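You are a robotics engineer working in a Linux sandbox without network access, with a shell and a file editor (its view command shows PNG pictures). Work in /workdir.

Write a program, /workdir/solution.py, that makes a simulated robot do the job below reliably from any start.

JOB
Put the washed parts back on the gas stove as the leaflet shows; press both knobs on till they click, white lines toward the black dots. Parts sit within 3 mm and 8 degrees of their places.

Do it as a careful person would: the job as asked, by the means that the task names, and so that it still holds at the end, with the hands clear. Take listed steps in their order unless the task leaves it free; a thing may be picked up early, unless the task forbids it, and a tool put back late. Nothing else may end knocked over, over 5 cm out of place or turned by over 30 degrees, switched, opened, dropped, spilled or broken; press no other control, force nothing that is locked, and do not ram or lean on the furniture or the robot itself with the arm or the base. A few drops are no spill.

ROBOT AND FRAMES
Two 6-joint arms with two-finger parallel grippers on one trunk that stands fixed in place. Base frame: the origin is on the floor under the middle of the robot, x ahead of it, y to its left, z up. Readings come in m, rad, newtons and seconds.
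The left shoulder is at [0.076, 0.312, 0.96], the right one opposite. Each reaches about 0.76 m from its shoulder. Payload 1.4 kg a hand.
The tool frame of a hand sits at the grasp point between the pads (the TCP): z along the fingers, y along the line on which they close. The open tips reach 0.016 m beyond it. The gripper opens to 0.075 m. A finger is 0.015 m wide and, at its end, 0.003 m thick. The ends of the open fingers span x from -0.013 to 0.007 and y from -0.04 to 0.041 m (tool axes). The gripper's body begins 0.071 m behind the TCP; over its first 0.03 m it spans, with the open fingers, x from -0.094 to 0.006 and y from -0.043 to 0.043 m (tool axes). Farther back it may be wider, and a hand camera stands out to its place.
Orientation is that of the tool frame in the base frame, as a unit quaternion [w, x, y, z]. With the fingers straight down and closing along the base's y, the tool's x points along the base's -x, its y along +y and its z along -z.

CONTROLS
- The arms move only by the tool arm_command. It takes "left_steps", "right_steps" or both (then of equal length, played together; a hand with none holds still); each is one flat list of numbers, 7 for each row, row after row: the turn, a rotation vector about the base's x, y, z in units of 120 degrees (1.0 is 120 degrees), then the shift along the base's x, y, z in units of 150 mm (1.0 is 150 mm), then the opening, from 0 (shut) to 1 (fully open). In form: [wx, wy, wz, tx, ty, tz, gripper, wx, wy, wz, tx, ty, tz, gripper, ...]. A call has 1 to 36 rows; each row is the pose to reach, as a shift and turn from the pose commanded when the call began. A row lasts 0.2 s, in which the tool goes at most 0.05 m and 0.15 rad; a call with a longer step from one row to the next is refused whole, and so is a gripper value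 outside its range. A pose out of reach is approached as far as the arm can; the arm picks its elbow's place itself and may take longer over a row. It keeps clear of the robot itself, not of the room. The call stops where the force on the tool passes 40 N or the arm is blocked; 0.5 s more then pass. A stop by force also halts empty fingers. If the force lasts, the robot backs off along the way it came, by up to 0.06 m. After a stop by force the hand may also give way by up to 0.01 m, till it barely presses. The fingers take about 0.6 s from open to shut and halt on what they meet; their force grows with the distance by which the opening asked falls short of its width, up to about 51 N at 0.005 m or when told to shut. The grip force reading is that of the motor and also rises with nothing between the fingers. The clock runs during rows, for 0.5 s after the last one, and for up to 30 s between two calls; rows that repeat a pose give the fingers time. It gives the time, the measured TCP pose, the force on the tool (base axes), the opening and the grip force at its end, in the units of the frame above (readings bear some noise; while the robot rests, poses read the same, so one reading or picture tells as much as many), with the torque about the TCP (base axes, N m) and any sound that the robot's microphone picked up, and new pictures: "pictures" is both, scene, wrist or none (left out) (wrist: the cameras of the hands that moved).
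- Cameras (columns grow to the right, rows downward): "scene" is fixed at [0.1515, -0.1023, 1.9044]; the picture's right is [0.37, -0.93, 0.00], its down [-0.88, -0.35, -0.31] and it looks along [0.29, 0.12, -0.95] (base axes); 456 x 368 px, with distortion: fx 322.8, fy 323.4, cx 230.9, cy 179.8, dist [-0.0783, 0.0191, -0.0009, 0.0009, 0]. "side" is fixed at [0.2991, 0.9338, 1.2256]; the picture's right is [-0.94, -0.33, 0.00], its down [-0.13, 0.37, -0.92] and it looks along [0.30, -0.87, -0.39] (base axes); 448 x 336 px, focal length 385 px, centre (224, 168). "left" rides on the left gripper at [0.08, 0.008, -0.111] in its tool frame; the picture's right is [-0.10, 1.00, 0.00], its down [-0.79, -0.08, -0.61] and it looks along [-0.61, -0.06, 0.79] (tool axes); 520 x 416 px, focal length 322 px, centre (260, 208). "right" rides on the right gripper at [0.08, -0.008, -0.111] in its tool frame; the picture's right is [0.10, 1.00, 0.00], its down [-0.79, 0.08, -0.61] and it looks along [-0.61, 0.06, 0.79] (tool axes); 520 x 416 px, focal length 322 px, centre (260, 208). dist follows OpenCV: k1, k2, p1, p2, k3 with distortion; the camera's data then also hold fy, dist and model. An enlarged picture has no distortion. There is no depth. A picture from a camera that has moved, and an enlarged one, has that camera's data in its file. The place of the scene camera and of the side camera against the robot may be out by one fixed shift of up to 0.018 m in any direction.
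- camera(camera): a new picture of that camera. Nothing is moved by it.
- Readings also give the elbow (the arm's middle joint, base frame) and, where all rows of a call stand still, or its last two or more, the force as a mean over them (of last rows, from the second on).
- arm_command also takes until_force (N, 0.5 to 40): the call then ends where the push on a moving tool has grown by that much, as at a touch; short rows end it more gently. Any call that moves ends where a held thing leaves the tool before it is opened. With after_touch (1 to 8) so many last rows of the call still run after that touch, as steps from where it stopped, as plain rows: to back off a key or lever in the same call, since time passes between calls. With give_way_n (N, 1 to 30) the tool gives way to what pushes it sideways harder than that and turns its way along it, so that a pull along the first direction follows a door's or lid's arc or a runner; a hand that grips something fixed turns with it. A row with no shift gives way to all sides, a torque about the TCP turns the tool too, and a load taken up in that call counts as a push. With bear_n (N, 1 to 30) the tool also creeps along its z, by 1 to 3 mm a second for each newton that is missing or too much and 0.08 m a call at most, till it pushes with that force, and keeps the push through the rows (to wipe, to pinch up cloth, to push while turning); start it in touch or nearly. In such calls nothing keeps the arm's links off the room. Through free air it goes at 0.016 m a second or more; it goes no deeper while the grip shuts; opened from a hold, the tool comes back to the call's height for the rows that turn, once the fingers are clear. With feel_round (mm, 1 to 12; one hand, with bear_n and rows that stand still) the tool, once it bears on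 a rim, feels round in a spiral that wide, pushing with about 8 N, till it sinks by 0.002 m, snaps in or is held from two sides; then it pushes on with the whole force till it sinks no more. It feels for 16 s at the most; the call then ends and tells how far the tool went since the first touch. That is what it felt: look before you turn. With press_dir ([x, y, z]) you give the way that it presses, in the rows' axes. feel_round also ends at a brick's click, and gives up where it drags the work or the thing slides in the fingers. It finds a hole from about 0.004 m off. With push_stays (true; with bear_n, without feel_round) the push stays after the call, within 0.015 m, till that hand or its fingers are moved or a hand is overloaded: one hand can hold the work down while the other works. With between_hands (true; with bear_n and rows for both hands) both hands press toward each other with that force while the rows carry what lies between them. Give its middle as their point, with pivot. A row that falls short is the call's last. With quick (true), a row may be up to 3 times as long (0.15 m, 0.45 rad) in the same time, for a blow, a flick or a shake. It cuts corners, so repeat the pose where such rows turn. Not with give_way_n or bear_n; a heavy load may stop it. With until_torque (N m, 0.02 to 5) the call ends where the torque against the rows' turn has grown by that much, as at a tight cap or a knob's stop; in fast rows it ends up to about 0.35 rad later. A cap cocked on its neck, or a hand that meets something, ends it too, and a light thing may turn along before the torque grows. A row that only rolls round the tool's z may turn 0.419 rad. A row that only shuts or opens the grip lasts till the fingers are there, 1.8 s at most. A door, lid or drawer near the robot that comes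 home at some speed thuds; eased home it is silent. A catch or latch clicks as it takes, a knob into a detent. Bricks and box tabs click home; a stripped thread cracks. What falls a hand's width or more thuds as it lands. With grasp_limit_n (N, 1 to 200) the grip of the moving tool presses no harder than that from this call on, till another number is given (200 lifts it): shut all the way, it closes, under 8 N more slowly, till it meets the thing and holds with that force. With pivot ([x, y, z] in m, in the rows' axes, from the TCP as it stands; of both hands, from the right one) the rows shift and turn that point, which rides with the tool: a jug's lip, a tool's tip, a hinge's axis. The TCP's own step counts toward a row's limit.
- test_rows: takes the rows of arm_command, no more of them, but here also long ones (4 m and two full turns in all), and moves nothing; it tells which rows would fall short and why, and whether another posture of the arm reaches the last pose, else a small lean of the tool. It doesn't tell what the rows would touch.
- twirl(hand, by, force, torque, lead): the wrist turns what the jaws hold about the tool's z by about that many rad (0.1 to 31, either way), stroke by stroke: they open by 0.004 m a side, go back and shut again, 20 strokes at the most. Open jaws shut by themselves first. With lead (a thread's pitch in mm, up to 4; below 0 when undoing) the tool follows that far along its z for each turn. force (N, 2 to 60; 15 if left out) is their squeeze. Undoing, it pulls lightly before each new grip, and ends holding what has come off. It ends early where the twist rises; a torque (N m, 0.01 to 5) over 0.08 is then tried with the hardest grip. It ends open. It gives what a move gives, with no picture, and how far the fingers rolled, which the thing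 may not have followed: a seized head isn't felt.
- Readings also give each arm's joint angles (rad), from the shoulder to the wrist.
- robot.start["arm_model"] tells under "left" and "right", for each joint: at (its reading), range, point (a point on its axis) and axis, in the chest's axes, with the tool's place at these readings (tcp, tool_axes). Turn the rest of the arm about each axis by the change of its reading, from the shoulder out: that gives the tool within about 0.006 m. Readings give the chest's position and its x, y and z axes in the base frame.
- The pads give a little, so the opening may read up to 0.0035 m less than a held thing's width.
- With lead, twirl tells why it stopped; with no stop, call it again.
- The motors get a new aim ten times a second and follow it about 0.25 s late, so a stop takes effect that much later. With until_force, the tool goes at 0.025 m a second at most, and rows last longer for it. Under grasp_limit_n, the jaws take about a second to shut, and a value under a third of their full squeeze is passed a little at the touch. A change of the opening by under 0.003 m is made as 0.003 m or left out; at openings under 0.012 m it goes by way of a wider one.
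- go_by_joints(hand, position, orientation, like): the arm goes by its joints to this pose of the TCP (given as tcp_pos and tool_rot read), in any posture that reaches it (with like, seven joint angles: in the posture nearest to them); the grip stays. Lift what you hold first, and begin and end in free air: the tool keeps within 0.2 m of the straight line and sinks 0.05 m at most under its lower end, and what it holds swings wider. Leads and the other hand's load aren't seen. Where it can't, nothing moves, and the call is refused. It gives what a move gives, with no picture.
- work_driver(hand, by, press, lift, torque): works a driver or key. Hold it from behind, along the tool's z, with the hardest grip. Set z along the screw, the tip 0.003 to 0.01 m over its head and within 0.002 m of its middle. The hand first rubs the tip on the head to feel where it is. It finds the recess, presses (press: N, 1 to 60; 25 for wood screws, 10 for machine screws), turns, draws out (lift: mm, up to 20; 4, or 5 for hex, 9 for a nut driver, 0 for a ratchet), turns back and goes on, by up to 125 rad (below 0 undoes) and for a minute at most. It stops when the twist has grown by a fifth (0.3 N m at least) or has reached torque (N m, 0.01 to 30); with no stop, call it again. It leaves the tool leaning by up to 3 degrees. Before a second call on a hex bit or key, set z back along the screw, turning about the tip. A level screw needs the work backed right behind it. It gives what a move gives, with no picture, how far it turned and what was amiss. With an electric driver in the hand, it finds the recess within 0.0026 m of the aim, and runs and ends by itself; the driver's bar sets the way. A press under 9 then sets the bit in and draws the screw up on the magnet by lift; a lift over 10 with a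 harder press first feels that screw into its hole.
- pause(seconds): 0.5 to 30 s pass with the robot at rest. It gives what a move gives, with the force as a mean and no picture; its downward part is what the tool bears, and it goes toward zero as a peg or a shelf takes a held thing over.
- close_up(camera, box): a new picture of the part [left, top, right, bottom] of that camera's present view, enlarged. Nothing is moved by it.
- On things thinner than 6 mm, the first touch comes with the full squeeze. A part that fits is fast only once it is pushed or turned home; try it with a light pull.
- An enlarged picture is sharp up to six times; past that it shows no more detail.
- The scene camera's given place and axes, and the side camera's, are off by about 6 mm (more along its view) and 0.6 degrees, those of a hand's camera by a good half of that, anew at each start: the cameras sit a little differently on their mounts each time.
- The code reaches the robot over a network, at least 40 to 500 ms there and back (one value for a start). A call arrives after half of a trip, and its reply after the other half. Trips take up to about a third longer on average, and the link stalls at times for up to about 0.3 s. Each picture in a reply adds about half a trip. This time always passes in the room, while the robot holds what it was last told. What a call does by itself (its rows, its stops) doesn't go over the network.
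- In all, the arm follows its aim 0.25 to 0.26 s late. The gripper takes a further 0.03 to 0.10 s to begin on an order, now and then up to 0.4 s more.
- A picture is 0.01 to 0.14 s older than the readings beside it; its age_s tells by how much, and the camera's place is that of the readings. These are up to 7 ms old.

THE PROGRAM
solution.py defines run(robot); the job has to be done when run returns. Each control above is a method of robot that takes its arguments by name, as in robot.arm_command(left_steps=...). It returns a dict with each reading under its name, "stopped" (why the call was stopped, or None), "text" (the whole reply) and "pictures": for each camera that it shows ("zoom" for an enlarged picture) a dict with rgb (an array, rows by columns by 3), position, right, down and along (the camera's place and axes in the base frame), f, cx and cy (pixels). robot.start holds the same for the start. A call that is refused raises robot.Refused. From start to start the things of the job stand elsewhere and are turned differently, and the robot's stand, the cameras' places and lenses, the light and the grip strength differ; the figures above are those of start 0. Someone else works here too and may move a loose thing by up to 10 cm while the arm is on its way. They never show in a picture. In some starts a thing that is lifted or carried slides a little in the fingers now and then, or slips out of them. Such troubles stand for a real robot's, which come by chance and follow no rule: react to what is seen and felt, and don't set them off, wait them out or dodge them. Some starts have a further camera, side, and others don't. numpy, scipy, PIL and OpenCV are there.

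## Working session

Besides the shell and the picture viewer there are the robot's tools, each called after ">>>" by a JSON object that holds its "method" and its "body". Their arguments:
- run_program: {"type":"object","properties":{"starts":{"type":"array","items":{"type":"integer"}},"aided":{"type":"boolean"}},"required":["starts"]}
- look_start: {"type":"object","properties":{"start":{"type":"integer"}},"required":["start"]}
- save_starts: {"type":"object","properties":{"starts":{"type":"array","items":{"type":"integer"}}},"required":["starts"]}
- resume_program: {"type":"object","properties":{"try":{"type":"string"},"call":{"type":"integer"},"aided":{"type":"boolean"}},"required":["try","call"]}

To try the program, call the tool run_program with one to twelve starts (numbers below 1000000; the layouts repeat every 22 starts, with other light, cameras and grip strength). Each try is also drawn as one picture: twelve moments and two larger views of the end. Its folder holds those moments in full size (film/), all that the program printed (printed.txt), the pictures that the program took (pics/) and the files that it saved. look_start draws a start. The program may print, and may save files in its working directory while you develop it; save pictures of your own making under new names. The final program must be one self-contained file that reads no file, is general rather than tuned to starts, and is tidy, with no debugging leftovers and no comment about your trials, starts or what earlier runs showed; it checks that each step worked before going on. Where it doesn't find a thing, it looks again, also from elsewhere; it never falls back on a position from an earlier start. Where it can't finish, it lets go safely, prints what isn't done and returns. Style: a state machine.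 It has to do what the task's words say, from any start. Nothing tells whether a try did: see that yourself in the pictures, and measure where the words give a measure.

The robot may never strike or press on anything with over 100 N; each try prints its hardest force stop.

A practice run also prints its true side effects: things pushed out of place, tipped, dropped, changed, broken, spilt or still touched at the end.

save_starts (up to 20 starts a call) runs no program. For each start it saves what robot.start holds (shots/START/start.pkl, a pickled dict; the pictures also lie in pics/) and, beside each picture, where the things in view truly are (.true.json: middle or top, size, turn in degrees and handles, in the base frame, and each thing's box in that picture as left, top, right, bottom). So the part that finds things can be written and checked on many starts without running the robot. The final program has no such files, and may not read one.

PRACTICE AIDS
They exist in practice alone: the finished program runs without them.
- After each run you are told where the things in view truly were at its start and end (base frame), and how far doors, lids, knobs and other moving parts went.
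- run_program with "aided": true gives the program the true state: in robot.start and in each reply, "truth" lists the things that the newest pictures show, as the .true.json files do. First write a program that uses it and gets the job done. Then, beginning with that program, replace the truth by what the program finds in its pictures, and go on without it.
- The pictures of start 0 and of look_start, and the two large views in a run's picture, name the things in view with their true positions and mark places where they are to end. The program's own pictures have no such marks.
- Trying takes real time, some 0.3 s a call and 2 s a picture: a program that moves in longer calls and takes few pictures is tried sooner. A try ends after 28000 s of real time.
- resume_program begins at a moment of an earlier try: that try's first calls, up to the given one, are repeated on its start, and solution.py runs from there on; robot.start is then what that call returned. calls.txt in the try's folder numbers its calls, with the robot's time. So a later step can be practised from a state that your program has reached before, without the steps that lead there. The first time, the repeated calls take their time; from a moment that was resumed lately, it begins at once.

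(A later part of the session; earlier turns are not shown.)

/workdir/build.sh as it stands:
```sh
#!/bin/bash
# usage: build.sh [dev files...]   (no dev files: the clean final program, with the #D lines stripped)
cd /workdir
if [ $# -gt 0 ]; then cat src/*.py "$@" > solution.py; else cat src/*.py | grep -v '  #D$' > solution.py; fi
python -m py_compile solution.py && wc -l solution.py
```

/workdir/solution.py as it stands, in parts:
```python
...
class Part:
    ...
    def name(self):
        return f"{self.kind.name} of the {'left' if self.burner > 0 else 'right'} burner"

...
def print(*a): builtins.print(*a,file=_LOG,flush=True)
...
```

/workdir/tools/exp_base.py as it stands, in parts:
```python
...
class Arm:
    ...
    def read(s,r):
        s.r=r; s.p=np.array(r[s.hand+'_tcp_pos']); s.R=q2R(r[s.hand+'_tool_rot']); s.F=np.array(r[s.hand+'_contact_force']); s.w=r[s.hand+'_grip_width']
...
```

>>> {"method": "resume_program", "body": {"try": "025_start5", "call": 803}}

```text
start 5: the program ran to its end; ended at 1937 s after 81 calls; force stops 0; side effects: none; picture: runs/027_start5/film.png
truly, at the start (base frame, m): large burner body middle [0.481, 0.254, 0.771], turned -60.0 degrees; large burner crown middle [0.399, -0.337, 0.756], turned 152.0 degrees; large burner cap middle [0.463, 0.153, 0.759], turned 83.0 degrees; pan support middle [0.71, 0.257, 0.775], turned -24.0 degrees; small burner body middle [0.544, -0.391, 0.771], turned -5.0 degrees; small burner crown middle [0.38, 0.273, 0.748], turned 34.0 degrees; small burner cap middle [0.397, -0.545, 0.75], turned 115.0 degrees; pan support middle [0.739, -0.471, 0.775], turned -176.0 degrees; gas knob middle [0.533, 0.167, 0.764], turned -17.0 degrees; gas knob middle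 [0.696, -0.334, 0.76], turned -7.0 degrees; gas stove middle [0.6, -0.1, 0.784], turned -90.0 degrees; stove parts board middle [0.568, -0.439, 0.75], turned -95.0 degrees; burner parts board middle [0.57, 0.231, 0.75], turned -87.0 degrees
truly, at the end (base frame, m): large burner body middle [0.612, -0.008, 0.808], turned -90.0 degrees; large burner crown middle [0.621, -0.008, 0.827], turned 164.0 degrees; large burner cap middle [0.621, -0.007, 0.836], turned 83.0 degrees; pan support middle [0.622, -0.008, 0.832], turned 0.0 degrees; small burner body middle [0.612, -0.193, 0.808], turned -90.0 degrees; small burner crown middle [0.62, -0.194, 0.827], turned 33.0 degrees; small burner cap middle [0.62, -0.194, 0.836], turned -129.0 degrees; pan support middle [0.622, -0.192, 0.832], turned 180.0 degrees; gas knob middle [0.499, -0.192, 0.824], turned -89.0 degrees; gas knob middle [0.499, -0.008, 0.824], turned -90.0 degrees
truly, parts that move: brown carton back bottom flap turns from 90 (shut) to 0 (open) degrees: 0 at the start, 0 to 0 on the way, 0 at the end; brown carton left bottom flap turns from 90 (shut) to 0 (open) degrees: 0 at the start, 0 to 0 on the way, 0 at the end; brown carton front bottom flap turns from 90 (shut) to 0 (open) degrees: 0 at the start, 0 to 0 on the way, 0 at the end; brown carton right bottom flap turns from 90 (shut) to 0 (open) degrees: -0 at the start, -0 to -0 on the way, -0 at the end
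seated XXXXXXXXXX tries 2321221283 let9 sur9
```

>>> {"method": "resume_program", "body": {"try": "025_start2", "call": 536}}

```text
start 2: the program ran to its end; ended at 1466 s after 190 calls; force stops 0; side effects: none; picture: runs/028_start2/film.png
truly, at the start (base frame, m): large burner body middle [0.547, 0.239, 0.771], turned 0.0 degrees; large burner crown middle [0.4, -0.489, 0.756], turned -179.0 degrees; large burner cap middle [0.461, 0.143, 0.759], turned -90.0 degrees; pan support middle [0.715, 0.258, 0.775], turned -60.0 degrees; small burner body middle [0.552, -0.439, 0.771], turned 0.0 degrees; small burner crown middle [0.414, 0.296, 0.757], turned 30.0 degrees; small burner cap middle [0.407, -0.566, 0.755], turned -66.0 degrees; pan support middle [0.726, -0.513, 0.775], turned 119.0 degrees; gas knob middle [0.536, 0.131, 0.764], turned -20.0 degrees; gas knob middle [0.512, -0.601, 0.759], turned -20.0 degrees; burner parts board middle [0.576, 0.193, 0.75], turned -90.0 degrees; stove parts board middle [0.58, -0.485, 0.75], turned -90.0 degrees
truly, at the end (base frame, m): large burner body middle [0.612, -0.058, 0.808], turned -90.0 degrees; large burner crown middle [0.621, -0.058, 0.827], turned 163.0 degrees; large burner cap middle [0.622, -0.058, 0.836], turned -150.0 degrees; pan support middle [0.622, -0.059, 0.832], turned -90.0 degrees; small burner body middle [0.612, -0.241, 0.808], turned -90.0 degrees; small burner cap middle [0.62, -0.241, 0.836], turned 85.0 degrees; pan support middle [0.622, -0.241, 0.832], turned 90.0 degrees; gas knob middle [0.499, -0.058, 0.824], turned -91.0 degrees; gas knob middle [0.499, -0.242, 0.824], turned -90.0 degrees
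truly, parts that move: brown carton back bottom flap turns from 90 (shut) to 0 (open) degrees: 0 at the start, 0 to 0 on the way, 0 at the end; brown carton left bottom flap turns from 90 (shut) to 0 (open) degrees: 0 at the start, 0 to 0 on the way, 0 at the end; brown carton front bottom flap turns from 90 (shut) to 0 (open) degrees: 0 at the start, 0 to 0 on the way, 0 at the end; brown carton left wall turns from 90 (shut) to 0 (open) degrees: 2 at the start, 2 to 2 on the way, 2 at the end; brown carton right bottom flap turns from 90 (shut) to 0 (open) degrees: -0 at the start, -0 to -0 on the way, -0 at the end; brown carton back wall turns from 90 (shut) to 0 (open) degrees: 178 at the start, 178 to 178 on the way, 178 at the end
seated XXXXXXXXXX tries 2112211142
```

```bash
cd /workdir; for r in 027_start5 028_start2; do echo $r; grep -v "^      " runs/$r/log.txt | grep -E "^#|Trouble|!|found|placed" | cut -c1-70 | tr '\n' ';' | cut -c1-2600; echo; done
./build.sh; python - <<'E'
import ast,re,collections
src=open('/workdir/solution.py').read(); t=ast.parse(src)
names=collections.Counter(re.findall(r'[A-Za-z_]\w*',src))
for n in ast.walk(t):
    if isinstance(n,(ast.FunctionDef,ast.ClassDef)) and names[n.name]<2 and not n.name.startswith('__'): print('unused def',n.name)
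    if isinstance(n,ast.Name) and isinstance(n.ctx,ast.Store) and names[n.id]<2: print('unused name',n.id,n.lineno)
    if isinstance(n,ast.Attribute) and isinstance(n.ctx,ast.Store) and names[n.attr]<2: print('unused attr',n.attr,n.lineno)
    if isinstance(n,ast.FunctionDef):
        used={x.id for x in ast.walk(n) if isinstance(x,ast.Name) and isinstance(x.ctx,ast.Load)}
        for x in ast.walk(n):
            if isinstance(x,ast.Name) and isinstance(x.ctx,ast.Store) and x.id not in used and x.id!='_': print('unused local',n.name,x.id,x.lineno)
        for a in n.args.args:
            if a.arg not in used and a.arg!='self': print('unused arg',n.name,a.arg)
print(max(map(len,src.split('\n'))))
E
grep -nE "print\(|open\(|truth|pickle|#D|\.note|\.trace|[Tt]rial|start [0-9]|TODO" solution.py
```

```text
027_start5
#803 choose;#803 look;#806 plan;#806 approach g5 lean70 w75.0 F[-6 2 1] c-0.4 tw0;#809 take;#815 lay_aside;#817 let_go;#820 survey;  found gas knob of the right burner s0.68 m81 c80 t9 [-120.   10.    ;#832 calibrate;#832 choose;#832 look;#836 plan;#836 approach g0 lean25 w75.0 F[-6 -3 -1] c0.1 tw0;#839 take;#847 carry g0 lean25 w10.4 F[1 -0 -2] ;#848 align g0 lean25 w10.4 F[3 2 -0] seat;#854 align g0 lean25 w10.4 F[1 -0 2] seat;#857 insert;#861 confirm;#863 press;  ! 866 ['heard: snap'];#866 release;#869 check;  #872 placed s0.80 m110 [0.7 -0.3 -0.4 -0.2 -0.1 0.3] tilt0;#872 choose;#872 inspect;#884 finish;#884 report;

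028_start2
#536 choose;#536 look;#539 plan;#539 approach g4 lean175 w75.0 F[1 1 0] c27.0 tw0;#542 take;#551 carry g4 lean175 w34.8 F[6 -2 -2] ;#552 align g4 lean175 w34.8 F[-4 4 2] rest;#559 insert;#560 release;#563 choose;#565 look;#569 plan;#569 approach g4 lean115 w75.0 F[-7 -2 -2] c17.7 tw0;#572 take;#579 carry g4 lean112 w34.4 F[-2 1 -2] ;#580 align g4 lean112 w34.2 F[1 -0 2] rest;#588 insert;#589 release;#592 choose;#592 look;#596 plan;#596 approach g0 lean20 w75.0 F[-5 -1 -1] c0.0 tw0;#599 take;#606 carry g0 lean21 w10.4 F[3 1 -2] ;#607 align g0 lean21 w10.4 F[-6 -4 -0] seat;#617 align g0 lean20 w10.4 F[-1 -1 -0] seat;#620 insert;#624 confirm;#626 press;  ! 630 ['heard: snap'];#630 release;#633 check;  #636 placed s0.72 m90 [0.2 -0.2 0.1 0.3 0.0 -0.4] tilt0;#636 choose;#636 look;#639 plan;#639 approach g1 lean40 w75.0 F[-6 3 -1] c3.8 tw0;#642 take;#650 carry g1 lean40 w33.8 F[1 -0 -2] ;#651 align g1 lean40 w33.8 F[-7 0 0] rest;#658 insert;#660 release;#663 choose;#663 look;#667 plan;#667 approach g1 lean5 w74.8 F[0 -1 0] c0.5 tw0;#670 take;#678 carry g1 lean4 w34.0 F[-0 -0 -2] ;#680 align g1 lean4 w34.0 F[7 0 -0] seat;#690 align g1 lean4 w34.0 F[-2 0 -1] seat;#695 align g1 lean4 w34.0 F[8 0 -1] seat;#698 insert;#702 confirm;#704 press;  ! 707 ['heard: snap'];#707 release;#710 check;  #713 placed s0.77 m108 [-0.2 0.0 0.5 0.3 0.2 0.2] tilt0;#713 choose;#713 inspect;#726 finish;#726 report;

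2147 solution.py
146
602:            pixels, normals = view.trace(T, points, tangents)
650:    pixels, normals = view.trace(T, points, tangents)
1147:    sigma, error = spread(20, 20, 4, 4), np.sqrt(np.trace(doubt[:3, :3]))
1199:    pixels, normals = view.trace(T, np.c_[11.5 * np.cos(a), 11.5 * np.sin(a), -5.8 + 0 * a] * MM, np.c_[-np.sin(a), np.cos(a), 0 * a])
1711:            print(f"Trouble with the {self.arm.name} arm: {trouble}")
2140:            print("Not done: the stove was not found.")
2143:                print(f"Not done: the {part.name} is not in its place.")
```

```bash
cd /workdir && cat src/g_find.py | grep -v '  #D$'
```

```text
# ---------------------------------------------------------------- finding things

WORK_AREA = (0.33, 0.87), (-0.74, 0.62)
SURVEY_SCALE = 900          # pixels per metre on the table


def survey_boxes(picture):
    """Overlapping parts of the scene camera's view that together cover the work area."""
    view = View(picture)
    spots = lattice(*WORK_AREA, (TABLE_HEIGHT,), 0.03)
    local = (spots - view.eye) @ view.camera[:3, :3]
    pixels = cv2.projectPoints(local, np.zeros(3), np.zeros(3),
                               np.array([[view.focal, 0, view.centre[0]], [0, view.focal, view.centre[1]], [0, 0, 1]]),
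                               np.array(picture.get("dist", np.zeros(5)), float))[0][:, 0]
    half = view.size / 2 * view.scale(spots.mean(0)) / SURVEY_SCALE
    middles = lattice(*zip(half, view.size - half), (0,), 6)[:, :2]
    covers = np.all(abs(middles[:, None] - pixels) < 0.9 * half, 2)
    left, worth, boxes = covers.any(0), 1 / np.maximum(covers.sum(0), 1), []
    while left.any():
        best = np.argmax(covers[:, left] @ worth[left] ** 2)
        left &= ~covers[best]
        boxes.append(np.r_[middles[best] - half, middles[best] + half].tolist())
    return boxes


def mosaic(pictures):
    """Enlarged pictures of one camera, joined into one that looks straight down."""
    tiles = [View(picture) for picture in pictures]
    eye, (xs, ys) = tiles[0].eye, WORK_AREA
    size = np.array([np.ptp(ys) + 0.04, np.ptp(xs) + 0.04]) * SURVEY_SCALE
    whole = View(dict(position=eye, right=(0, -1, 0), down=(-1, 0, 0), along=(0, 0, -1), f=SURVEY_SCALE * (eye[2] - TABLE_HEIGHT),
                      cx=(ys[1] + 0.02 - eye[1]) * SURVEY_SCALE, cy=(xs[1] + 0.02 - eye[0]) * SURVEY_SCALE,
                      rgb=np.zeros((int(size[1]), int(size[0]), 3), np.float32)))
    grid = np.dstack(np.meshgrid(*map(np.arange, whole.size)))
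    rays = np.dstack([(grid - whole.centre) / whole.focal, np.ones(grid.shape[:2])]) @ whole.camera[:3, :3].T
    total, weights = np.zeros_like(whole.rgb), np.full(grid.shape[:2], 1e-6, np.float32)
    for tile in tiles:
        pixels = tile.project(eye + rays).astype(np.float32)
        weight = np.clip(np.minimum(pixels, tile.size - 1 - pixels).min(2), 0, 60) ** 2
        logs = np.log(cv2.remap(tile.rgb, pixels, None, cv2.INTER_CUBIC) + np.float32(25))
        shared = (weight > 4) & (weights > 4)
        if shared.sum() > 500:
            logs += np.median(total[shared] / weights[shared, None] - logs[shared])
        total += logs * weight[..., None]
        weights += weight
    whole.rgb = np.where(weights[..., None] > 0.01, np.exp(total / weights[..., None]) - 25, 100).astype(np.float32)
    return whole


def at_height(T, view, z):
    """A pose slid along the camera's ray to a height."""
    ray = T[:3, 3] - view.eye
    return shifted(T, ray * (z - T[2, 3]) / ray[2])


def matches(shape, guesses, view, reach, cell):
    """Each guess slid across the picture to where it fits best: (score, pose) pairs, the best first."""
    found = [(score, shifted(T, view.camera[:3, :2] @ shift / view.scale(T[:3, 3])))
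             for T in guesses for score, shift in best_shifts(shape, T, view, reach, cell)]
    return sorted(found, key=lambda pair: -pair[0])


def find_stove(view):
    guesses = [pose((0.6, 0, TABLE_HEIGHT + STOVE_HEIGHT + dz), about_z(yaw * DEG))
               for yaw in range(-24, 25, 3) for dz in (-0.02, 0.02)]
    starts = [T for _, T in matches(STOVE, guesses, view, 0.35, 4 * MM)[:4]]
    return best_fit(STOVE, starts, [view], spread(20, 30, 0.01, 3), 8 * MM)


def follow_stove(stove, view):
    """Where the stove stands in a later picture from above, should it have been shoved."""
    guesses = [stove @ pose(rotation=about_z(yaw * DEG)) for yaw in range(-12, 13, 2)]
    starts = [at_height(T, view, stove[2, 3]) for _, T in matches(STOVE, guesses, view, 0.12, 3 * MM)[:2]]
    return best_fit(STOVE, [stove] + starts, [view], spread(20, 0.01, 0.01, 3), 5 * MM)


def refind_stove(stove, views, doubt):
    """Fit the stove in pictures from a camera whose pose is in doubt by this covariance."""
    sigma, error = spread(20, 20, 4, 4), np.sqrt(np.trace(doubt[:3, :3]))
    fit = refine(STOVE, stove, views, sigma, window=np.clip(2 * error, 2.5 * MM, 8 * MM), rounds=12)
    if fit.score > 0.6 or (fit.score > 0.45 and error < 3 * MM):
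        return fit
    steps = np.random.default_rng(0).multivariate_normal(np.zeros(6), doubt + np.diag(spread(2, 2, 0.5, 0.5) ** 2), 80)
    found = [(score, swung(T, views[0], shift)) for T in (nudged(stove, step) for step in steps)
             for score, shift in best_shifts(STOVE, T, views[0], np.clip(2 * error, 0.01, 0.05), 3 * MM)]
    starts = [refine(STOVE, T, views, sigma, window=10 * MM).pose for _, T in sorted(found, key=lambda pair: -pair[0])[:6]]
    return best_fit(STOVE, starts + [fit.pose], views, sigma, 5 * MM)


def find_boards(view, stove):
    """The best fitting board on each side of the stove."""
    boards = []
    for side in (1, -1):
        middle = apply(stove, (-0.04, 0.335 * side, BOARD_HEIGHT - STOVE_HEIGHT))
        guesses = [pose(middle, about_z(yaw_of(stove) + yaw * DEG)) for yaw in range(-30, 31, 2)]
        starts = [T for _, T in matches(BOARD_EDGES, guesses, view, 0.12, 3 * MM)[:5]]
        boards.append(best_fit(BOARD_EDGES, starts, [view], spread(10, 1, 0.01, 3), 6 * MM))
    return boards


def stances(kind, spot, tilts):
    """The ways in which a part may rest on a spot of the ground, tipped to any side by the tilts."""
    tips = [turn(tilt * DEG * np.array([np.cos(a), np.sin(a), 0])) for tilt in tilts
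            for a in np.linspace(0, 2 * np.pi, int(1 + 22 * np.sin(tilt * DEG)), endpoint=False)]
    yaws = {KNOB: range(0, 180, 20), SUPPORT: range(0, 90, 6)}.get(kind, (0,))
    turns = [R @ about_z(yaw * DEG) for R in tips for yaw in yaws]
    return [pose(spot - np.r_[(R @ kind.middle)[:2], (kind.core.sparse_cloud @ R.T)[:, 2].min()], R) for R in turns]


def white_line_ahead(view, T):
    """Above zero where the knob's fin is brighter at its front end than at its back."""
    ahead, behind = (np.median(view.colours(apply(T, lattice(xs, (-1, 1), (24,)) * MM))) for xs in ((4, 15), (-15, -4)))
    return ahead - behind


def slots_high(kind, view, T):
    """Above zero where the dark slots in a crown's wall lie nearer to its top than to its bottom."""
    eye = apply(inverse(T), view.eye)
    angles = np.arctan2(eye[1], eye[0]) + np.linspace(-0.8, 0.8, 160)
    stripes = []
    for z in (12.3 * MM, 3.7 * MM):
        shades = view.colours(apply(T, np.c_[kind.radius * np.cos(angles), kind.radius * np.sin(angles), z + 0 * angles]))[:, :1]
        stripes.append(np.mean(abs(shades - cv2.blur(shades, (1, 31)))))
    return np.log(stripes[0] / stripes[1])


def spigot_shows(view, T):
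    """How clearly the rim of a cap's spigot is seen, were the cap to lie overturned like this."""
    eye = apply(inverse(T), view.eye)
    a = np.arctan2(eye[1], eye[0]) + np.linspace(-1.5, 1.5, 50)
    pixels, normals = view.trace(T, np.c_[11.5 * np.cos(a), 11.5 * np.sin(a), -5.8 + 0 * a] * MM, np.c_[-np.sin(a), np.cos(a), 0 * a])
    return np.median(view.profiles(pixels, normals, np.linspace(-1.2, 1.2, 9) * MM * view.scale(T[:3, 3]), 1.6).max(1))


def colour_fits(kind, view, T):
    """Whether the picture shows brass if, and only if, the part is a crown."""
    a = np.arange(24) * np.pi / 12
    radius = 0.8 * kind.core.cloud[:, 0].max()
    red, _, blue = np.median(view.colours(apply(T, np.c_[radius * np.cos(a), radius * np.sin(a), 5 * MM + 0 * a])), 0)
    warmth = red - blue + 0.6 * max(red - 5.0, 0)    # glare bleaches the colour
    return warmth > 0.5 or blue > 5.3 if kind in CROWNS else warmth < 0.68


def right_way_up(kind, fit, view, sigma):
    """A fit of a disc, turned over if it looks more like that."""
    over = refine(kind.shape, fit.pose @ pose(UP * (16 if kind in CROWNS else 6.5) * MM, turn([np.pi, 0, 0])), [view], sigma, window=1.5 * MM)
    upper, lower = sorted((fit, over), key=lambda f: tilt_of(f.pose))
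    if kind in CROWNS:
        return lower if slots_high(kind, view, upper.pose) < -0.3 else upper
    if tilt_of(upper.pose) > 55 * DEG:
        return max(upper, lower, key=lambda f: f.merit)
    return lower if spigot_shows(view, lower.pose) > 2.2 else upper


def with_yaw(kind, fit, view, sigma):
    """From a fit of a part's core, the fit of the whole part at its best yaw."""
    if not kind.period:
        return fit
    yaws = (0, 180) if kind is KNOB else range(0, 360, 6)
    guesses = [fit.pose @ pose(rotation=about_z(yaw * DEG)) for yaw in yaws]
    if kind is KNOB:
        fits = [refine(kind.shape, T, [view], sigma, window=1.5 * MM) for T in guesses]
        return max(fits, key=lambda f: f.merit + 30 * white_line_ahead(view, f.pose))
    guesses.sort(key=lambda T: -refine(kind.shape, T, [view], sigma, rounds=1, window=2.5 * MM).merit)
    return best_fit(kind.shape, guesses[:4], [view], sigma, 2.5 * MM)


def mirrored(kind, T, view):
    """A disc tipped the other way about the line of sight, where it looks much the same."""
    top = apply(T, UP * kind.shape.cloud[:, 2].max())
    R = turn(np.pi * (top - view.eye) / length(top - view.eye))
    return pose(top - R @ top, R) @ T


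def recognise(kind, view, guesses, reach, sigma, effort=7):
    """The best fit of a small part near the guesses, marked down if its colour is wrong or it rests on straight edges alone."""
    starts = [T for _, T in matches(kind.core, guesses, view, reach, 1.5 * MM)[:effort ** 2]]
    fit = best_fit(kind.core, starts, [view], sigma, 3 * MM)
    if not kind.period:
        fit = max(fit, refine(kind.core, mirrored(kind, fit.pose, view), [view], sigma, window=2 * MM), key=lambda f: f.credit)
    fit = with_yaw(kind, polish(kind.core, fit, [view], sigma, np.minimum(spread(3, 5, 7, 5), 1.2 * sigma), 3 * effort), view, sigma)
    return fit if fit.breadth > 6 and colour_fits(kind, view, fit.pose) else Fit(fit.pose, fit.score / 2, fit.merit / 3)


def track(kind, view, guess, sigma):
    """Fit a part whose pose is known within sigma."""
    starts = [guess] + [swung(guess, view, shift) for _, shift in best_shifts(kind.shape, guess, view, 3 * sigma[0], MM, 2)]
    fit = best_fit(kind.shape, starts, [view], sigma, 2.5 * MM, guess)
    return polish(kind.shape, fit, [view], sigma, 0.7 * sigma, 10, guess)


def peaks(scores, least, gap):
    """The pixels of a map's peaks, the highest first."""
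    while True:
        _, score, _, at = cv2.minMaxLoc(scores)
        if score < least:
            return
        cv2.circle(scores, at, gap, 0.0, -1)
        yield np.array(at, float)


def round_spots(view, level):
    """Pixels at which a picture that looks straight down shows something like a circle."""
    directions = view.field(2)
    scores = np.zeros(directions.shape[:2], np.float32)
    for radius in np.arange(11, 35, 1.5) * MM * view.scale(np.array([*view.eye[:2], level])) / 2:
        v, u = np.mgrid[-20:21, -20:21]
        ring, angle = np.exp(-2 * (np.hypot(u, v) - radius) ** 2), 2 * np.arctan2(v, u)
        match = sum(cv2.filter2D(directions[..., k], -1, ring * wave(angle) / ring.sum()) for k, wave in enumerate((np.cos, np.sin)))
        scores = np.maximum(scores, match)
    return [2 * pixel for pixel in peaks(scores, 0.15, 7)]


class Change:
    """How a picture from above differs from an earlier one."""

    def __init__(self, view, before):
        ratios = cv2.GaussianBlur(np.log(view.rgb + 25) - np.log(before.rgb + 25), (0, 0), 1.5)
        self.view, self.amounts = view, abs(ratios - np.median(ratios, (0, 1))).max(2)

    def at(self, points):
        return cv2.remap(self.amounts, self.view.project(points).astype(np.float32)[None], None, cv2.INTER_LINEAR).mean() > 0.1

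    def spots(self, explained):
        """Pixels at which it differs most, other than round the explained points."""
        amounts = self.amounts.copy()
        for pixel in self.view.project(explained):
            cv2.circle(amounts, tuple(np.rint(pixel).astype(int).tolist()), 7, 0.0, -1)
        return list(peaks(cv2.GaussianBlur(amounts, (0, 0), 8), 0.15, 35))


def find_supports(view, spots, reach):
    """Fits of a pan support round the spots, in a picture that looks straight down."""
    fits = []
    for spot in spots:
        guesses = [pose(spot, about_z(yaw * DEG)) for yaw in range(0, 90, 3)]
        fits += [(SUPPORT, fit_support(T, [view], 6 * MM)) for _, T in matches(SUPPORT.shape, guesses, view, reach, 3 * MM)[:3]]
    return fits


def find_leaning_support(view, spot):
    starts = [T for _, T in matches(SUPPORT.shape, stances(SUPPORT, spot, range(0, 61, 15)), view, 0.1, 5 * MM)[:15]]
    return fit_support(best_fit(SUPPORT.shape, starts, [view], spread(15, 25, 10, 10), 10 * MM).pose, [view], 6 * MM)


def grounded(kind, T, view, ground):
    """A pose slid along the camera's ray until the part rests on the ground."""
    for points in (kind.middle[None], kind.shape.sparse_cloud):
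        T = at_height(T, view, T[2, 3] - ground.drop(apply(T, points)))
    return T


def find_small_parts(view, kinds, spots):
    """Fits of each kind at each spot, as (kind, fit) pairs. A spot that is well explained is done with."""
    found = []
    for spot in spots:
        if not any(fit.merit > 110 and flat_distance(fit.pose[:3, 3], spot) < kind.radius for kind, fit in found):
            found += [(kind, recognise(kind, view, stances(kind, spot, (0, 30) if kind is KNOB else (0, 25, 50)),
                                       10 * MM, spread(5, 2, 6, 10), 3 if kind is KNOB else 2)) for kind in kinds]
    return found


def search_harder(view, kind, hints, spots):
    """Fits of a part that was missed: however it lies at the hints, which count even if nothing fits, and tipped at the spots."""
    fits = [Fit(stances(kind, spot, (0,))[0], 0, kind.least_merit - rank) for rank, spot in enumerate(hints)]
    if kind is SUPPORT:
        fits += [find_leaning_support(view, spot) for spot in hints]
    else:
        fits += [recognise(kind, view, stances(kind, spot, range(0, steepest + 1, 20)), 20 * MM, spread(5, 2, 6, 10), 4)
                 for group, steepest in ((hints, 180), (spots, 60)) for spot in group]
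    return [(kind, fit) for fit in fits]


def claim_one_thing(kind, T, other, other_pose):
    """Whether two parts at these poses would be the same thing in a picture from above."""
    return (kind is SUPPORT) == (other is SUPPORT) and flat_distance(T[:3, 3], other_pose[:3, 3]) < (0.1 if kind is SUPPORT else 0.033)


def goes_on(kind, other):
    return kind in CAPS and other in CROWNS + BODIES or kind in CROWNS and other in BODIES


def fit_support(guess, views, reach):
    """Fit a pan support, whose thin bars can hold a fit one edge off, from many starts."""
    sigma = spread(8, 5, 4, 4)
    tips = [np.array([0, 0, 0, x, y, z]) * DEG for x, y, z in itertools.product((-4, 0, 4), (-4, 0, 4), (-2, 0, 2))]
    starts = [T for _, T in matches(SUPPORT.shape, [nudged(guess, tip) for tip in tips], views[0], reach, 2 * MM)[:5]]
    fit = best_fit(SUPPORT.shape, starts, views, sigma, 4 * MM, guess)
    return polish(SUPPORT.shape, fit, views, sigma, spread(3, 3, 2, 1.5), 12, guess)
```

```bash
cd /workdir && cp solution.py backup/v8b_clean.py && md5sum solution.py
```

```text
da135b186764a61da82ca31f0a7a7167  solution.py
```

>>> {"method": "run_program", "body": {"starts": [62,63,64,65,66,67,68,69,70,71,72,73]}}

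```text
start 62: the program ran to its end; ended at 858 s after 473 calls; force stops 0; side effects: none; picture: runs/029_start62/film.png
truly, at the start (base frame, m): large burner body middle [0.575, 0.407, 0.759], turned 167.0 degrees; large burner crown middle [0.465, -0.38, 0.76], turned -90.0 degrees; large burner cap middle [0.456, 0.194, 0.759], turned -166.0 degrees; pan support middle [0.725, 0.294, 0.775], turned -30.0 degrees; small burner body middle [0.552, -0.388, 0.771], turned 0.0 degrees; small burner crown middle [0.419, 0.083, 0.748], turned 4.0 degrees; small burner cap middle [0.461, -0.516, 0.759], turned 1.0 degrees; pan support middle [0.695, -0.471, 0.775], turned -117.0 degrees; gas knob middle [0.553, 0.251, 0.764], turned -17.0 degrees; gas knob middle [0.389, -0.415, 0.752], turned 36.0 degrees; gas stove middle [0.6, -0.1, 0.784], turned -90.0 degrees; burner parts board middle [0.574, 0.256, 0.75], turned -93.0 degrees
truly, at the end (base frame, m): large burner body middle [0.612, -0.008, 0.808], turned -90.0 degrees; large burner crown middle [0.62, -0.008, 0.827], turned -86.0 degrees; large burner cap middle [0.62, -0.009, 0.836], turned 108.0 degrees; pan support middle [0.622, -0.007, 0.832], turned 0.0 degrees; small burner body middle [0.613, -0.192, 0.808], turned -92.0 degrees; small burner crown middle [0.621, -0.193, 0.827], turned 24.0 degrees; small burner cap middle [0.621, -0.193, 0.836], turned 82.0 degrees; pan support middle [0.621, -0.192, 0.832], turned -90.0 degrees; gas knob middle [0.499, -0.008, 0.824], turned -91.0 degrees; gas knob middle [0.499, -0.192, 0.824], turned -90.0 degrees

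start 63: the program ran to its end; ended at 1125 s after 610 calls; force stops 0; side effects: none; picture: runs/029_start63/film.png
truly, at the start (base frame, m): large burner body middle [0.46, 0.346, 0.759], turned -178.0 degrees; large burner crown middle [0.441, -0.624, 0.748], turned 81.0 degrees; large burner cap middle [0.465, 0.135, 0.759], turned -90.0 degrees; pan support middle [0.691, 0.148, 0.775], turned 0.0 degrees; small burner body middle [0.536, -0.509, 0.771], turned 4.0 degrees; small burner crown middle [0.574, 0.33, 0.748], turned -44.0 degrees; small burner cap middle [0.534, -0.637, 0.747], turned -99.0 degrees; pan support middle [0.682, -0.509, 0.781], turned -105.0 degrees; gas knob middle [0.54, 0.135, 0.764], turned 109.0 degrees; gas knob middle [0.428, -0.51, 0.764], turned 132.0 degrees; burner parts board middle [0.58, 0.185, 0.75], turned -90.0 degrees
truly, at the end (base frame, m): large burner body middle [0.612, -0.058, 0.808], turned -90.0 degrees; large burner crown middle [0.62, -0.059, 0.827], turned 178.0 degrees; large burner cap middle [0.619, -0.059, 0.836], turned -138.0 degrees; pan support middle [0.622, -0.058, 0.832], turned 0.0 degrees; small burner body middle [0.612, -0.243, 0.808], turned -90.0 degrees; small burner crown middle [0.62, -0.243, 0.827], turned -158.0 degrees; small burner cap middle [0.621, -0.242, 0.836], turned -54.0 degrees; pan support middle [0.622, -0.242, 0.832], turned -90.0 degrees; gas knob middle [0.499, -0.058, 0.824], turned -90.0 degrees; gas knob middle [0.499, -0.242, 0.824], turned -90.0 degrees

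start 64: the program ran to its end; ended at 975 s after 491 calls; force stops 0; side effects: none; picture: runs/029_start64/film.png
truly, at the start (base frame, m): large burner body middle [0.552, 0.281, 0.771], turned 0.0 degrees; large burner crown middle [0.525, -0.491, 0.76], turned 169.0 degrees; large burner cap middle [0.455, 0.158, 0.759], turned -156.0 degrees; pan support middle [0.698, 0.259, 0.775], turned -70.0 degrees; small burner body middle [0.552, -0.388, 0.771], turned 0.0 degrees; small burner crown middle [0.419, 0.294, 0.76], turned -58.0 degrees; small burner cap middle [0.439, -0.469, 0.759], turned -122.0 degrees; pan support middle [0.693, -0.468, 0.775], turned -155.0 degrees; gas knob middle [0.54, 0.19, 0.764], turned -70.0 degrees; gas knob middle [0.508, -0.583, 0.752], turned -21.0 degrees; stove parts board middle [0.58, -0.435, 0.75], turned -90.0 degrees; burner parts board middle [0.58, 0.235, 0.75], turned -90.0 degrees
truly, at the end (base frame, m): large burner body middle [0.613, -0.009, 0.808], turned -90.0 degrees; large burner crown middle [0.622, -0.008, 0.827], turned -118.0 degrees; large burner cap middle [0.622, -0.007, 0.836], turned -161.0 degrees; pan support middle [0.622, -0.008, 0.832], turned -90.0 degrees; small burner body middle [0.612, -0.192, 0.808], turned -90.0 degrees; small burner crown middle [0.621, -0.192, 0.827], turned -109.0 degrees; small burner cap middle [0.621, -0.192, 0.836], turned -1.0 degrees; pan support middle [0.622, -0.193, 0.832], turned 180.0 degrees; gas knob middle [0.499, -0.008, 0.824], turned -91.0 degrees; gas knob middle [0.499, -0.192, 0.824], turned -91.0 degrees
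Trouble with the right arm: stopped in row 9 (right hand): the held thing left the tool; the commanded pose is now the measured one

start 65: the program ran to its end; ended at 863 s after 489 calls; force stops 0; side effects: none; picture: runs/029_start65/film.png
truly, at the start (base frame, m): large burner body middle [0.425, 0.335, 0.759], turned -77.0 degrees; large burner crown middle [0.409, -0.437, 0.76], turned 133.0 degrees; large burner cap middle [0.476, 0.146, 0.759], turned -86.0 degrees; pan support middle [0.669, 0.21, 0.781], turned -86.0 degrees; small burner body middle [0.55, -0.504, 0.771], turned -120.0 degrees; small burner crown middle [0.629, 0.33, 0.754], turned -177.0 degrees; small burner cap middle [0.415, -0.345, 0.747], turned -6.0 degrees; pan support middle [0.701, -0.517, 0.775], turned 61.0 degrees; gas knob middle [0.563, 0.159, 0.764], turned -56.0 degrees; gas knob middle [0.468, -0.607, 0.752], turned 57.0 degrees; gas stove middle [0.6, -0.15, 0.784], turned -90.0 degrees; stove parts board middle [0.563, -0.483, 0.75], turned -94.0 degrees
truly, at the end (base frame, m): large burner body middle [0.612, -0.059, 0.808], turned -89.0 degrees; large burner crown middle [0.621, -0.059, 0.827], turned 132.0 degrees; large burner cap middle [0.621, -0.058, 0.836], turned -125.0 degrees; pan support middle [0.622, -0.058, 0.832], turned -90.0 degrees; small burner body middle [0.612, -0.243, 0.808], turned -90.0 degrees; small burner crown middle [0.62, -0.243, 0.827], turned 103.0 degrees; small burner cap middle [0.62, -0.243, 0.836], turned 26.0 degrees; pan support middle [0.622, -0.241, 0.832], turned 90.0 degrees; gas knob middle [0.499, -0.058, 0.824], turned -90.0 degrees; gas knob middle [0.499, -0.242, 0.824], turned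 -90.0 degrees

start 66: the program ran to its end; ended at 935 s after 531 calls; force stops 0; side effects: none; picture: runs/029_start66/film.png
truly, at the start (base frame, m): large burner body middle [0.519, 0.428, 0.759], turned -44.0 degrees; large burner crown middle [0.43, -0.464, 0.76], turned 14.0 degrees; large burner cap middle [0.453, 0.25, 0.759], turned -91.0 degrees; pan support middle [0.727, 0.363, 0.775], turned 138.0 degrees; small burner body middle [0.552, -0.339, 0.771], turned 0.0 degrees; small burner crown middle [0.408, 0.148, 0.748], turned 69.0 degrees; small burner cap middle [0.543, -0.462, 0.759], turned -91.0 degrees; pan support middle [0.721, -0.421, 0.775], turned -72.0 degrees; gas knob middle [0.559, 0.298, 0.764], turned 149.0 degrees; gas knob middle [0.538, -0.529, 0.752], turned 161.0 degrees; stove parts board middle [0.58, -0.385, 0.75], turned -90.0 degrees; burner parts board middle [0.569, 0.298, 0.75], turned -91.0 degrees
truly, at the end (base frame, m): large burner body middle [0.612, 0.041, 0.808], turned -90.0 degrees; large burner crown middle [0.62, 0.041, 0.827], turned 13.0 degrees; large burner cap middle [0.621, 0.041, 0.836], turned -143.0 degrees; pan support middle [0.622, 0.041, 0.832], turned 90.0 degrees; small burner body middle [0.613, -0.142, 0.808], turned -90.0 degrees; small burner crown middle [0.62, -0.142, 0.827], turned 7.0 degrees; small burner cap middle [0.62, -0.142, 0.836], turned -5.0 degrees; pan support middle [0.621, -0.142, 0.832], turned -90.0 degrees; gas knob middle [0.499, 0.042, 0.824], turned -91.0 degrees; gas knob middle [0.499, -0.142, 0.824], turned -91.0 degrees
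truly, parts that move: brown carton back bottom flap turns from 90 (shut) to 0 (open) degrees: 0 at the start, 0 to 0 on the way, 0 at the end; brown carton right bottom flap turns from 90 (shut) to 0 (open) degrees: -0 at the start, -0 to -0 on the way, -0 at the end; brown carton left bottom flap turns from 90 (shut) to 0 (open) degrees: 0 at the start, 0 to 0 on the way, 0 at the end; brown carton front bottom flap turns from 90 (shut) to 0 (open) degrees: 0 at the start, 0 to 0 on the way, 0 at the end

start 67: the program ran to its end; ended at 777 s after 498 calls; force stops 0; side effects: none; picture: runs/029_start67/film.png
truly, at the start (base frame, m): large burner body middle [0.552, 0.381, 0.771], turned 0.0 degrees; large burner crown middle [0.432, -0.251, 0.76], turned -126.0 degrees; large burner cap middle [0.465, 0.285, 0.759], turned -90.0 degrees; pan support middle [0.695, 0.372, 0.775], turned 102.0 degrees; small burner body middle [0.548, -0.291, 0.771], turned 0.0 degrees; small burner crown middle [0.476, 0.481, 0.748], turned 140.0 degrees; small burner cap middle [0.448, -0.46, 0.749], turned -147.0 degrees; pan support middle [0.659, -0.338, 0.781], turned -90.0 degrees; gas knob middle [0.54, 0.273, 0.764], turned -20.0 degrees; gas knob middle [0.522, -0.452, 0.76], turned 165.0 degrees; stove parts board middle [0.576, -0.337, 0.75], turned -90.0 degrees; burner parts board middle [0.58, 0.335, 0.75], turned -90.0 degrees
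truly, at the end (base frame, m): large burner body middle [0.613, 0.092, 0.808], turned -90.0 degrees; large burner crown middle [0.621, 0.092, 0.827], turned -112.0 degrees; large burner cap middle [0.621, 0.092, 0.836], turned -162.0 degrees; pan support middle [0.622, 0.093, 0.832], turned 90.0 degrees; small burner body middle [0.613, -0.091, 0.808], turned -91.0 degrees; small burner crown middle [0.622, -0.091, 0.827], turned 110.0 degrees; small burner cap middle [0.623, -0.091, 0.836], turned -39.0 degrees; pan support middle [0.622, -0.093, 0.832], turned -90.0 degrees; gas knob middle [0.499, 0.092, 0.824], turned -91.0 degrees; gas knob middle [0.499, -0.092, 0.824], turned -92.0 degrees

start 68: the program ran to its end; ended at 858 s after 565 calls; force stops 0; side effects: none; picture: runs/029_start68/film.png
truly, at the start (base frame, m): large burner body middle [0.547, 0.239, 0.771], turned 0.0 degrees; large burner crown middle [0.4, -0.489, 0.756], turned -179.0 degrees; large burner cap middle [0.461, 0.143, 0.759], turned -90.0 degrees; pan support middle [0.715, 0.258, 0.775], turned -60.0 degrees; small burner body middle [0.552, -0.439, 0.771], turned 0.0 degrees; small burner crown middle [0.414, 0.296, 0.757], turned 30.0 degrees; small burner cap middle [0.407, -0.566, 0.755], turned -66.0 degrees; pan support middle [0.726, -0.513, 0.775], turned 119.0 degrees; gas knob middle [0.536, 0.131, 0.764], turned -20.0 degrees; gas knob middle [0.512, -0.601, 0.759], turned -20.0 degrees; stove parts board middle [0.58, -0.485, 0.75], turned -90.0 degrees; burner parts board middle [0.576, 0.193, 0.75], turned -90.0 degrees
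truly, at the end (base frame, m): large burner body middle [0.612, -0.058, 0.808], turned -89.0 degrees; large burner crown middle [0.62, -0.058, 0.827], turned -171.0 degrees; large burner cap middle [0.62, -0.058, 0.836], turned -146.0 degrees; pan support middle [0.622, -0.059, 0.832], turned -90.0 degrees; small burner body middle [0.613, -0.242, 0.808], turned -90.0 degrees; small burner crown middle [0.62, -0.242, 0.827], turned -141.0 degrees; small burner cap middle [0.62, -0.241, 0.836], turned 88.0 degrees; pan support middle [0.622, -0.242, 0.832], turned 90.0 degrees; gas knob middle [0.499, -0.058, 0.824], turned -90.0 degrees; gas knob middle [0.499, -0.242, 0.824], turned -90.0 degrees

start 69: the program ran to its end; ended at 814 s after 499 calls; force stops 0; side effects: none; picture: runs/029_start69/film.png
truly, at the start (base frame, m): large burner body middle [0.548, 0.284, 0.771], turned -1.0 degrees; large burner crown middle [0.429, -0.482, 0.76], turned -138.0 degrees; large burner cap middle [0.454, 0.159, 0.759], turned -90.0 degrees; pan support middle [0.701, 0.26, 0.775], turned 109.0 degrees; small burner body middle [0.552, -0.389, 0.771], turned 0.0 degrees; small burner crown middle [0.413, 0.305, 0.76], turned -19.0 degrees; small burner cap middle [0.419, -0.256, 0.747], turned 167.0 degrees; pan support middle [0.663, -0.435, 0.781], turned -90.0 degrees; gas knob middle [0.535, 0.176, 0.764], turned -21.0 degrees; gas knob middle [0.486, -0.356, 0.764], turned -123.0 degrees; stove parts board middle [0.58, -0.435, 0.75], turned -90.0 degrees; burner parts board middle [0.576, 0.237, 0.75], turned -91.0 degrees
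truly, at the end (base frame, m): large burner body middle [0.612, -0.008, 0.808], turned -90.0 degrees; large burner crown middle [0.62, -0.008, 0.827], turned -41.0 degrees; large burner cap middle [0.621, -0.007, 0.836], turned -87.0 degrees; pan support middle [0.622, -0.009, 0.832], turned 90.0 degrees; small burner body middle [0.612, -0.192, 0.808], turned -90.0 degrees; small burner crown middle [0.62, -0.192, 0.827], turned -180.0 degrees; small burner cap middle [0.62, -0.192, 0.836], turned -157.0 degrees; pan support middle [0.62, -0.192, 0.832], turned -90.0 degrees; gas knob middle [0.499, -0.008, 0.824], turned -91.0 degrees; gas knob middle [0.499, -0.192, 0.824], turned -89.0 degrees

start 70: the program ran to its end; ended at 788 s after 495 calls; force stops 0; side effects: none; picture: runs/029_start70/film.png
truly, at the start (base frame, m): large burner body middle [0.52, 0.355, 0.759], turned -98.0 degrees; large burner crown middle [0.41, -0.326, 0.756], turned -93.0 degrees; large burner cap middle [0.458, 0.189, 0.759], turned 112.0 degrees; pan support middle [0.714, 0.266, 0.775], turned -46.0 degrees; small burner body middle [0.552, -0.388, 0.771], turned 0.0 degrees; small burner crown middle [0.415, 0.376, 0.748], turned 0.0 degrees; small burner cap middle [0.654, -0.357, 0.759], turned -141.0 degrees; pan support middle [0.675, -0.499, 0.775], turned -176.0 degrees; gas knob middle [0.534, 0.165, 0.764], turned -19.0 degrees; gas knob middle [0.443, -0.407, 0.764], turned 116.0 degrees; stove parts board middle [0.58, -0.435, 0.75], turned -90.0 degrees
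truly, at the end (base frame, m): large burner body middle [0.613, -0.008, 0.808], turned -90.0 degrees; large burner crown middle [0.621, -0.008, 0.827], turned -129.0 degrees; large burner cap middle [0.621, -0.008, 0.836], turned 95.0 degrees; pan support middle [0.621, -0.008, 0.832], turned 0.0 degrees; small burner body middle [0.612, -0.192, 0.808], turned -90.0 degrees; small burner crown middle [0.622, -0.192, 0.827], turned -54.0 degrees; small burner cap middle [0.622, -0.192, 0.836], turned -119.0 degrees; pan support middle [0.622, -0.192, 0.832], turned -180.0 degrees; gas knob middle [0.499, -0.008, 0.824], turned -91.0 degrees; gas knob middle [0.499, -0.192, 0.824], turned -90.0 degrees

start 71: the program ran to its end; ended at 1629 s after 632 calls; force stops 0; side effects: none; picture: runs/029_start71/film.png
truly, at the start (base frame, m): large burner body middle [0.481, 0.254, 0.771], turned -60.0 degrees; large burner crown middle [0.399, -0.337, 0.756], turned 152.0 degrees; large burner cap middle [0.463, 0.153, 0.759], turned 83.0 degrees; pan support middle [0.71, 0.257, 0.775], turned -24.0 degrees; small burner body middle [0.544, -0.391, 0.771], turned -5.0 degrees; small burner crown middle [0.38, 0.273, 0.748], turned 34.0 degrees; small burner cap middle [0.397, -0.545, 0.75], turned 115.0 degrees; pan support middle [0.739, -0.471, 0.775], turned -176.0 degrees; gas knob middle [0.533, 0.167, 0.764], turned -17.0 degrees; gas knob middle [0.696, -0.334, 0.76], turned -7.0 degrees; stove parts board middle [0.568, -0.439, 0.75], turned -95.0 degrees; burner parts board middle [0.57, 0.231, 0.75], turned -87.0 degrees
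truly, at the end (base frame, m): large burner body middle [0.612, -0.008, 0.808], turned -90.0 degrees; large burner crown middle [0.62, -0.008, 0.827], turned -98.0 degrees; large burner cap middle [0.62, -0.007, 0.836], turned 94.0 degrees; pan support middle [0.622, -0.007, 0.832], turned 0.0 degrees; small burner body middle [0.612, -0.192, 0.808], turned -91.0 degrees; small burner crown middle [0.62, -0.192, 0.827], turned -28.0 degrees; small burner cap middle [0.621, -0.192, 0.836], turned -116.0 degrees; pan support middle [0.621, -0.192, 0.832], turned -180.0 degrees; gas knob middle [0.499, -0.008, 0.824], turned -91.0 degrees; gas knob middle [0.696, -0.334, 0.76], turned -7.0 degrees
Not done: the gas knob of the right burner is not in its place.

start 72: the program ran to its end; ended at 925 s after 667 calls; force stops 0; side effects: none; picture: runs/029_start72/film.png
truly, at the start (base frame, m): large burner body middle [0.568, 0.481, 0.759], turned 166.0 degrees; large burner crown middle [0.526, -0.417, 0.76], turned -109.0 degrees; large burner cap middle [0.465, 0.285, 0.759], turned -90.0 degrees; pan support middle [0.693, 0.314, 0.775], turned 175.0 degrees; small burner body middle [0.533, -0.287, 0.771], turned 0.0 degrees; small burner crown middle [0.444, 0.392, 0.76], turned -123.0 degrees; small burner cap middle [0.432, -0.353, 0.759], turned 143.0 degrees; pan support middle [0.704, -0.377, 0.775], turned 101.0 degrees; gas knob middle [0.54, 0.273, 0.764], turned -20.0 degrees; gas knob middle [0.426, -0.455, 0.758], turned -171.0 degrees; stove parts board middle [0.561, -0.333, 0.75], turned -90.0 degrees; burner parts board middle [0.58, 0.335, 0.75], turned -90.0 degrees
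truly, at the end (base frame, m): large burner body middle [0.612, 0.092, 0.808], turned -89.0 degrees; large burner crown middle [0.62, 0.092, 0.827], turned -22.0 degrees; large burner cap middle [0.619, 0.092, 0.836], turned 180.0 degrees; pan support middle [0.621, 0.092, 0.832], turned 180.0 degrees; small burner body middle [0.612, -0.092, 0.808], turned -90.0 degrees; small burner crown middle [0.621, -0.091, 0.827], turned 113.0 degrees; small burner cap middle [0.622, -0.091, 0.836], turned -112.0 degrees; pan support middle [0.622, -0.091, 0.832], turned 90.0 degrees; gas knob middle [0.499, 0.092, 0.824], turned -91.0 degrees; gas knob middle [0.499, -0.092, 0.824], turned -89.0 degrees
truly, parts that move: brown carton front bottom flap turns from 90 (shut) to 0 (open) degrees: 0 at the start, 0 to 0 on the way, 0 at the end; brown carton right bottom flap turns from 90 (shut) to 0 (open) degrees: -0 at the start, -0 to -0 on the way, -0 at the end

start 73: the program ran to its end; ended at 1095 s after 525 calls; force stops 0; side effects: none; picture: runs/029_start73/film.png
truly, at the start (base frame, m): large burner body middle [0.516, 0.391, 0.771], turned 174.0 degrees; large burner crown middle [0.402, -0.307, 0.756], turned -129.0 degrees; large burner cap middle [0.451, 0.277, 0.759], turned -141.0 degrees; pan support middle [0.733, 0.332, 0.775], turned -84.0 degrees; small burner body middle [0.552, -0.338, 0.771], turned 0.0 degrees; small burner crown middle [0.412, 0.384, 0.756], turned -45.0 degrees; small burner cap middle [0.402, -0.194, 0.747], turned -3.0 degrees; pan support middle [0.704, -0.461, 0.775], turned 73.0 degrees; gas knob middle [0.539, 0.256, 0.764], turned 124.0 degrees; gas knob middle [0.496, -0.531,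 0.752], turned -33.0 degrees; stove parts board middle [0.58, -0.385, 0.75], turned -90.0 degrees
truly, at the end (base frame, m): large burner body middle [0.613, 0.042, 0.808], turned -90.0 degrees; large burner crown middle [0.622, 0.041, 0.827], turned -173.0 degrees; large burner cap middle [0.622, 0.041, 0.836], turned -121.0 degrees; pan support middle [0.621, 0.041, 0.832], turned -90.0 degrees; small burner body middle [0.612, -0.142, 0.808], turned -91.0 degrees; small burner crown middle [0.621, -0.143, 0.827], turned -154.0 degrees; small burner cap middle [0.622, -0.142, 0.836], turned 70.0 degrees; pan support middle [0.621, -0.143, 0.832], turned 90.0 degrees; gas knob middle [0.499, 0.042, 0.824], turned -90.0 degrees; gas knob middle [0.499, -0.142, 0.824], turned -90.0 degrees
```

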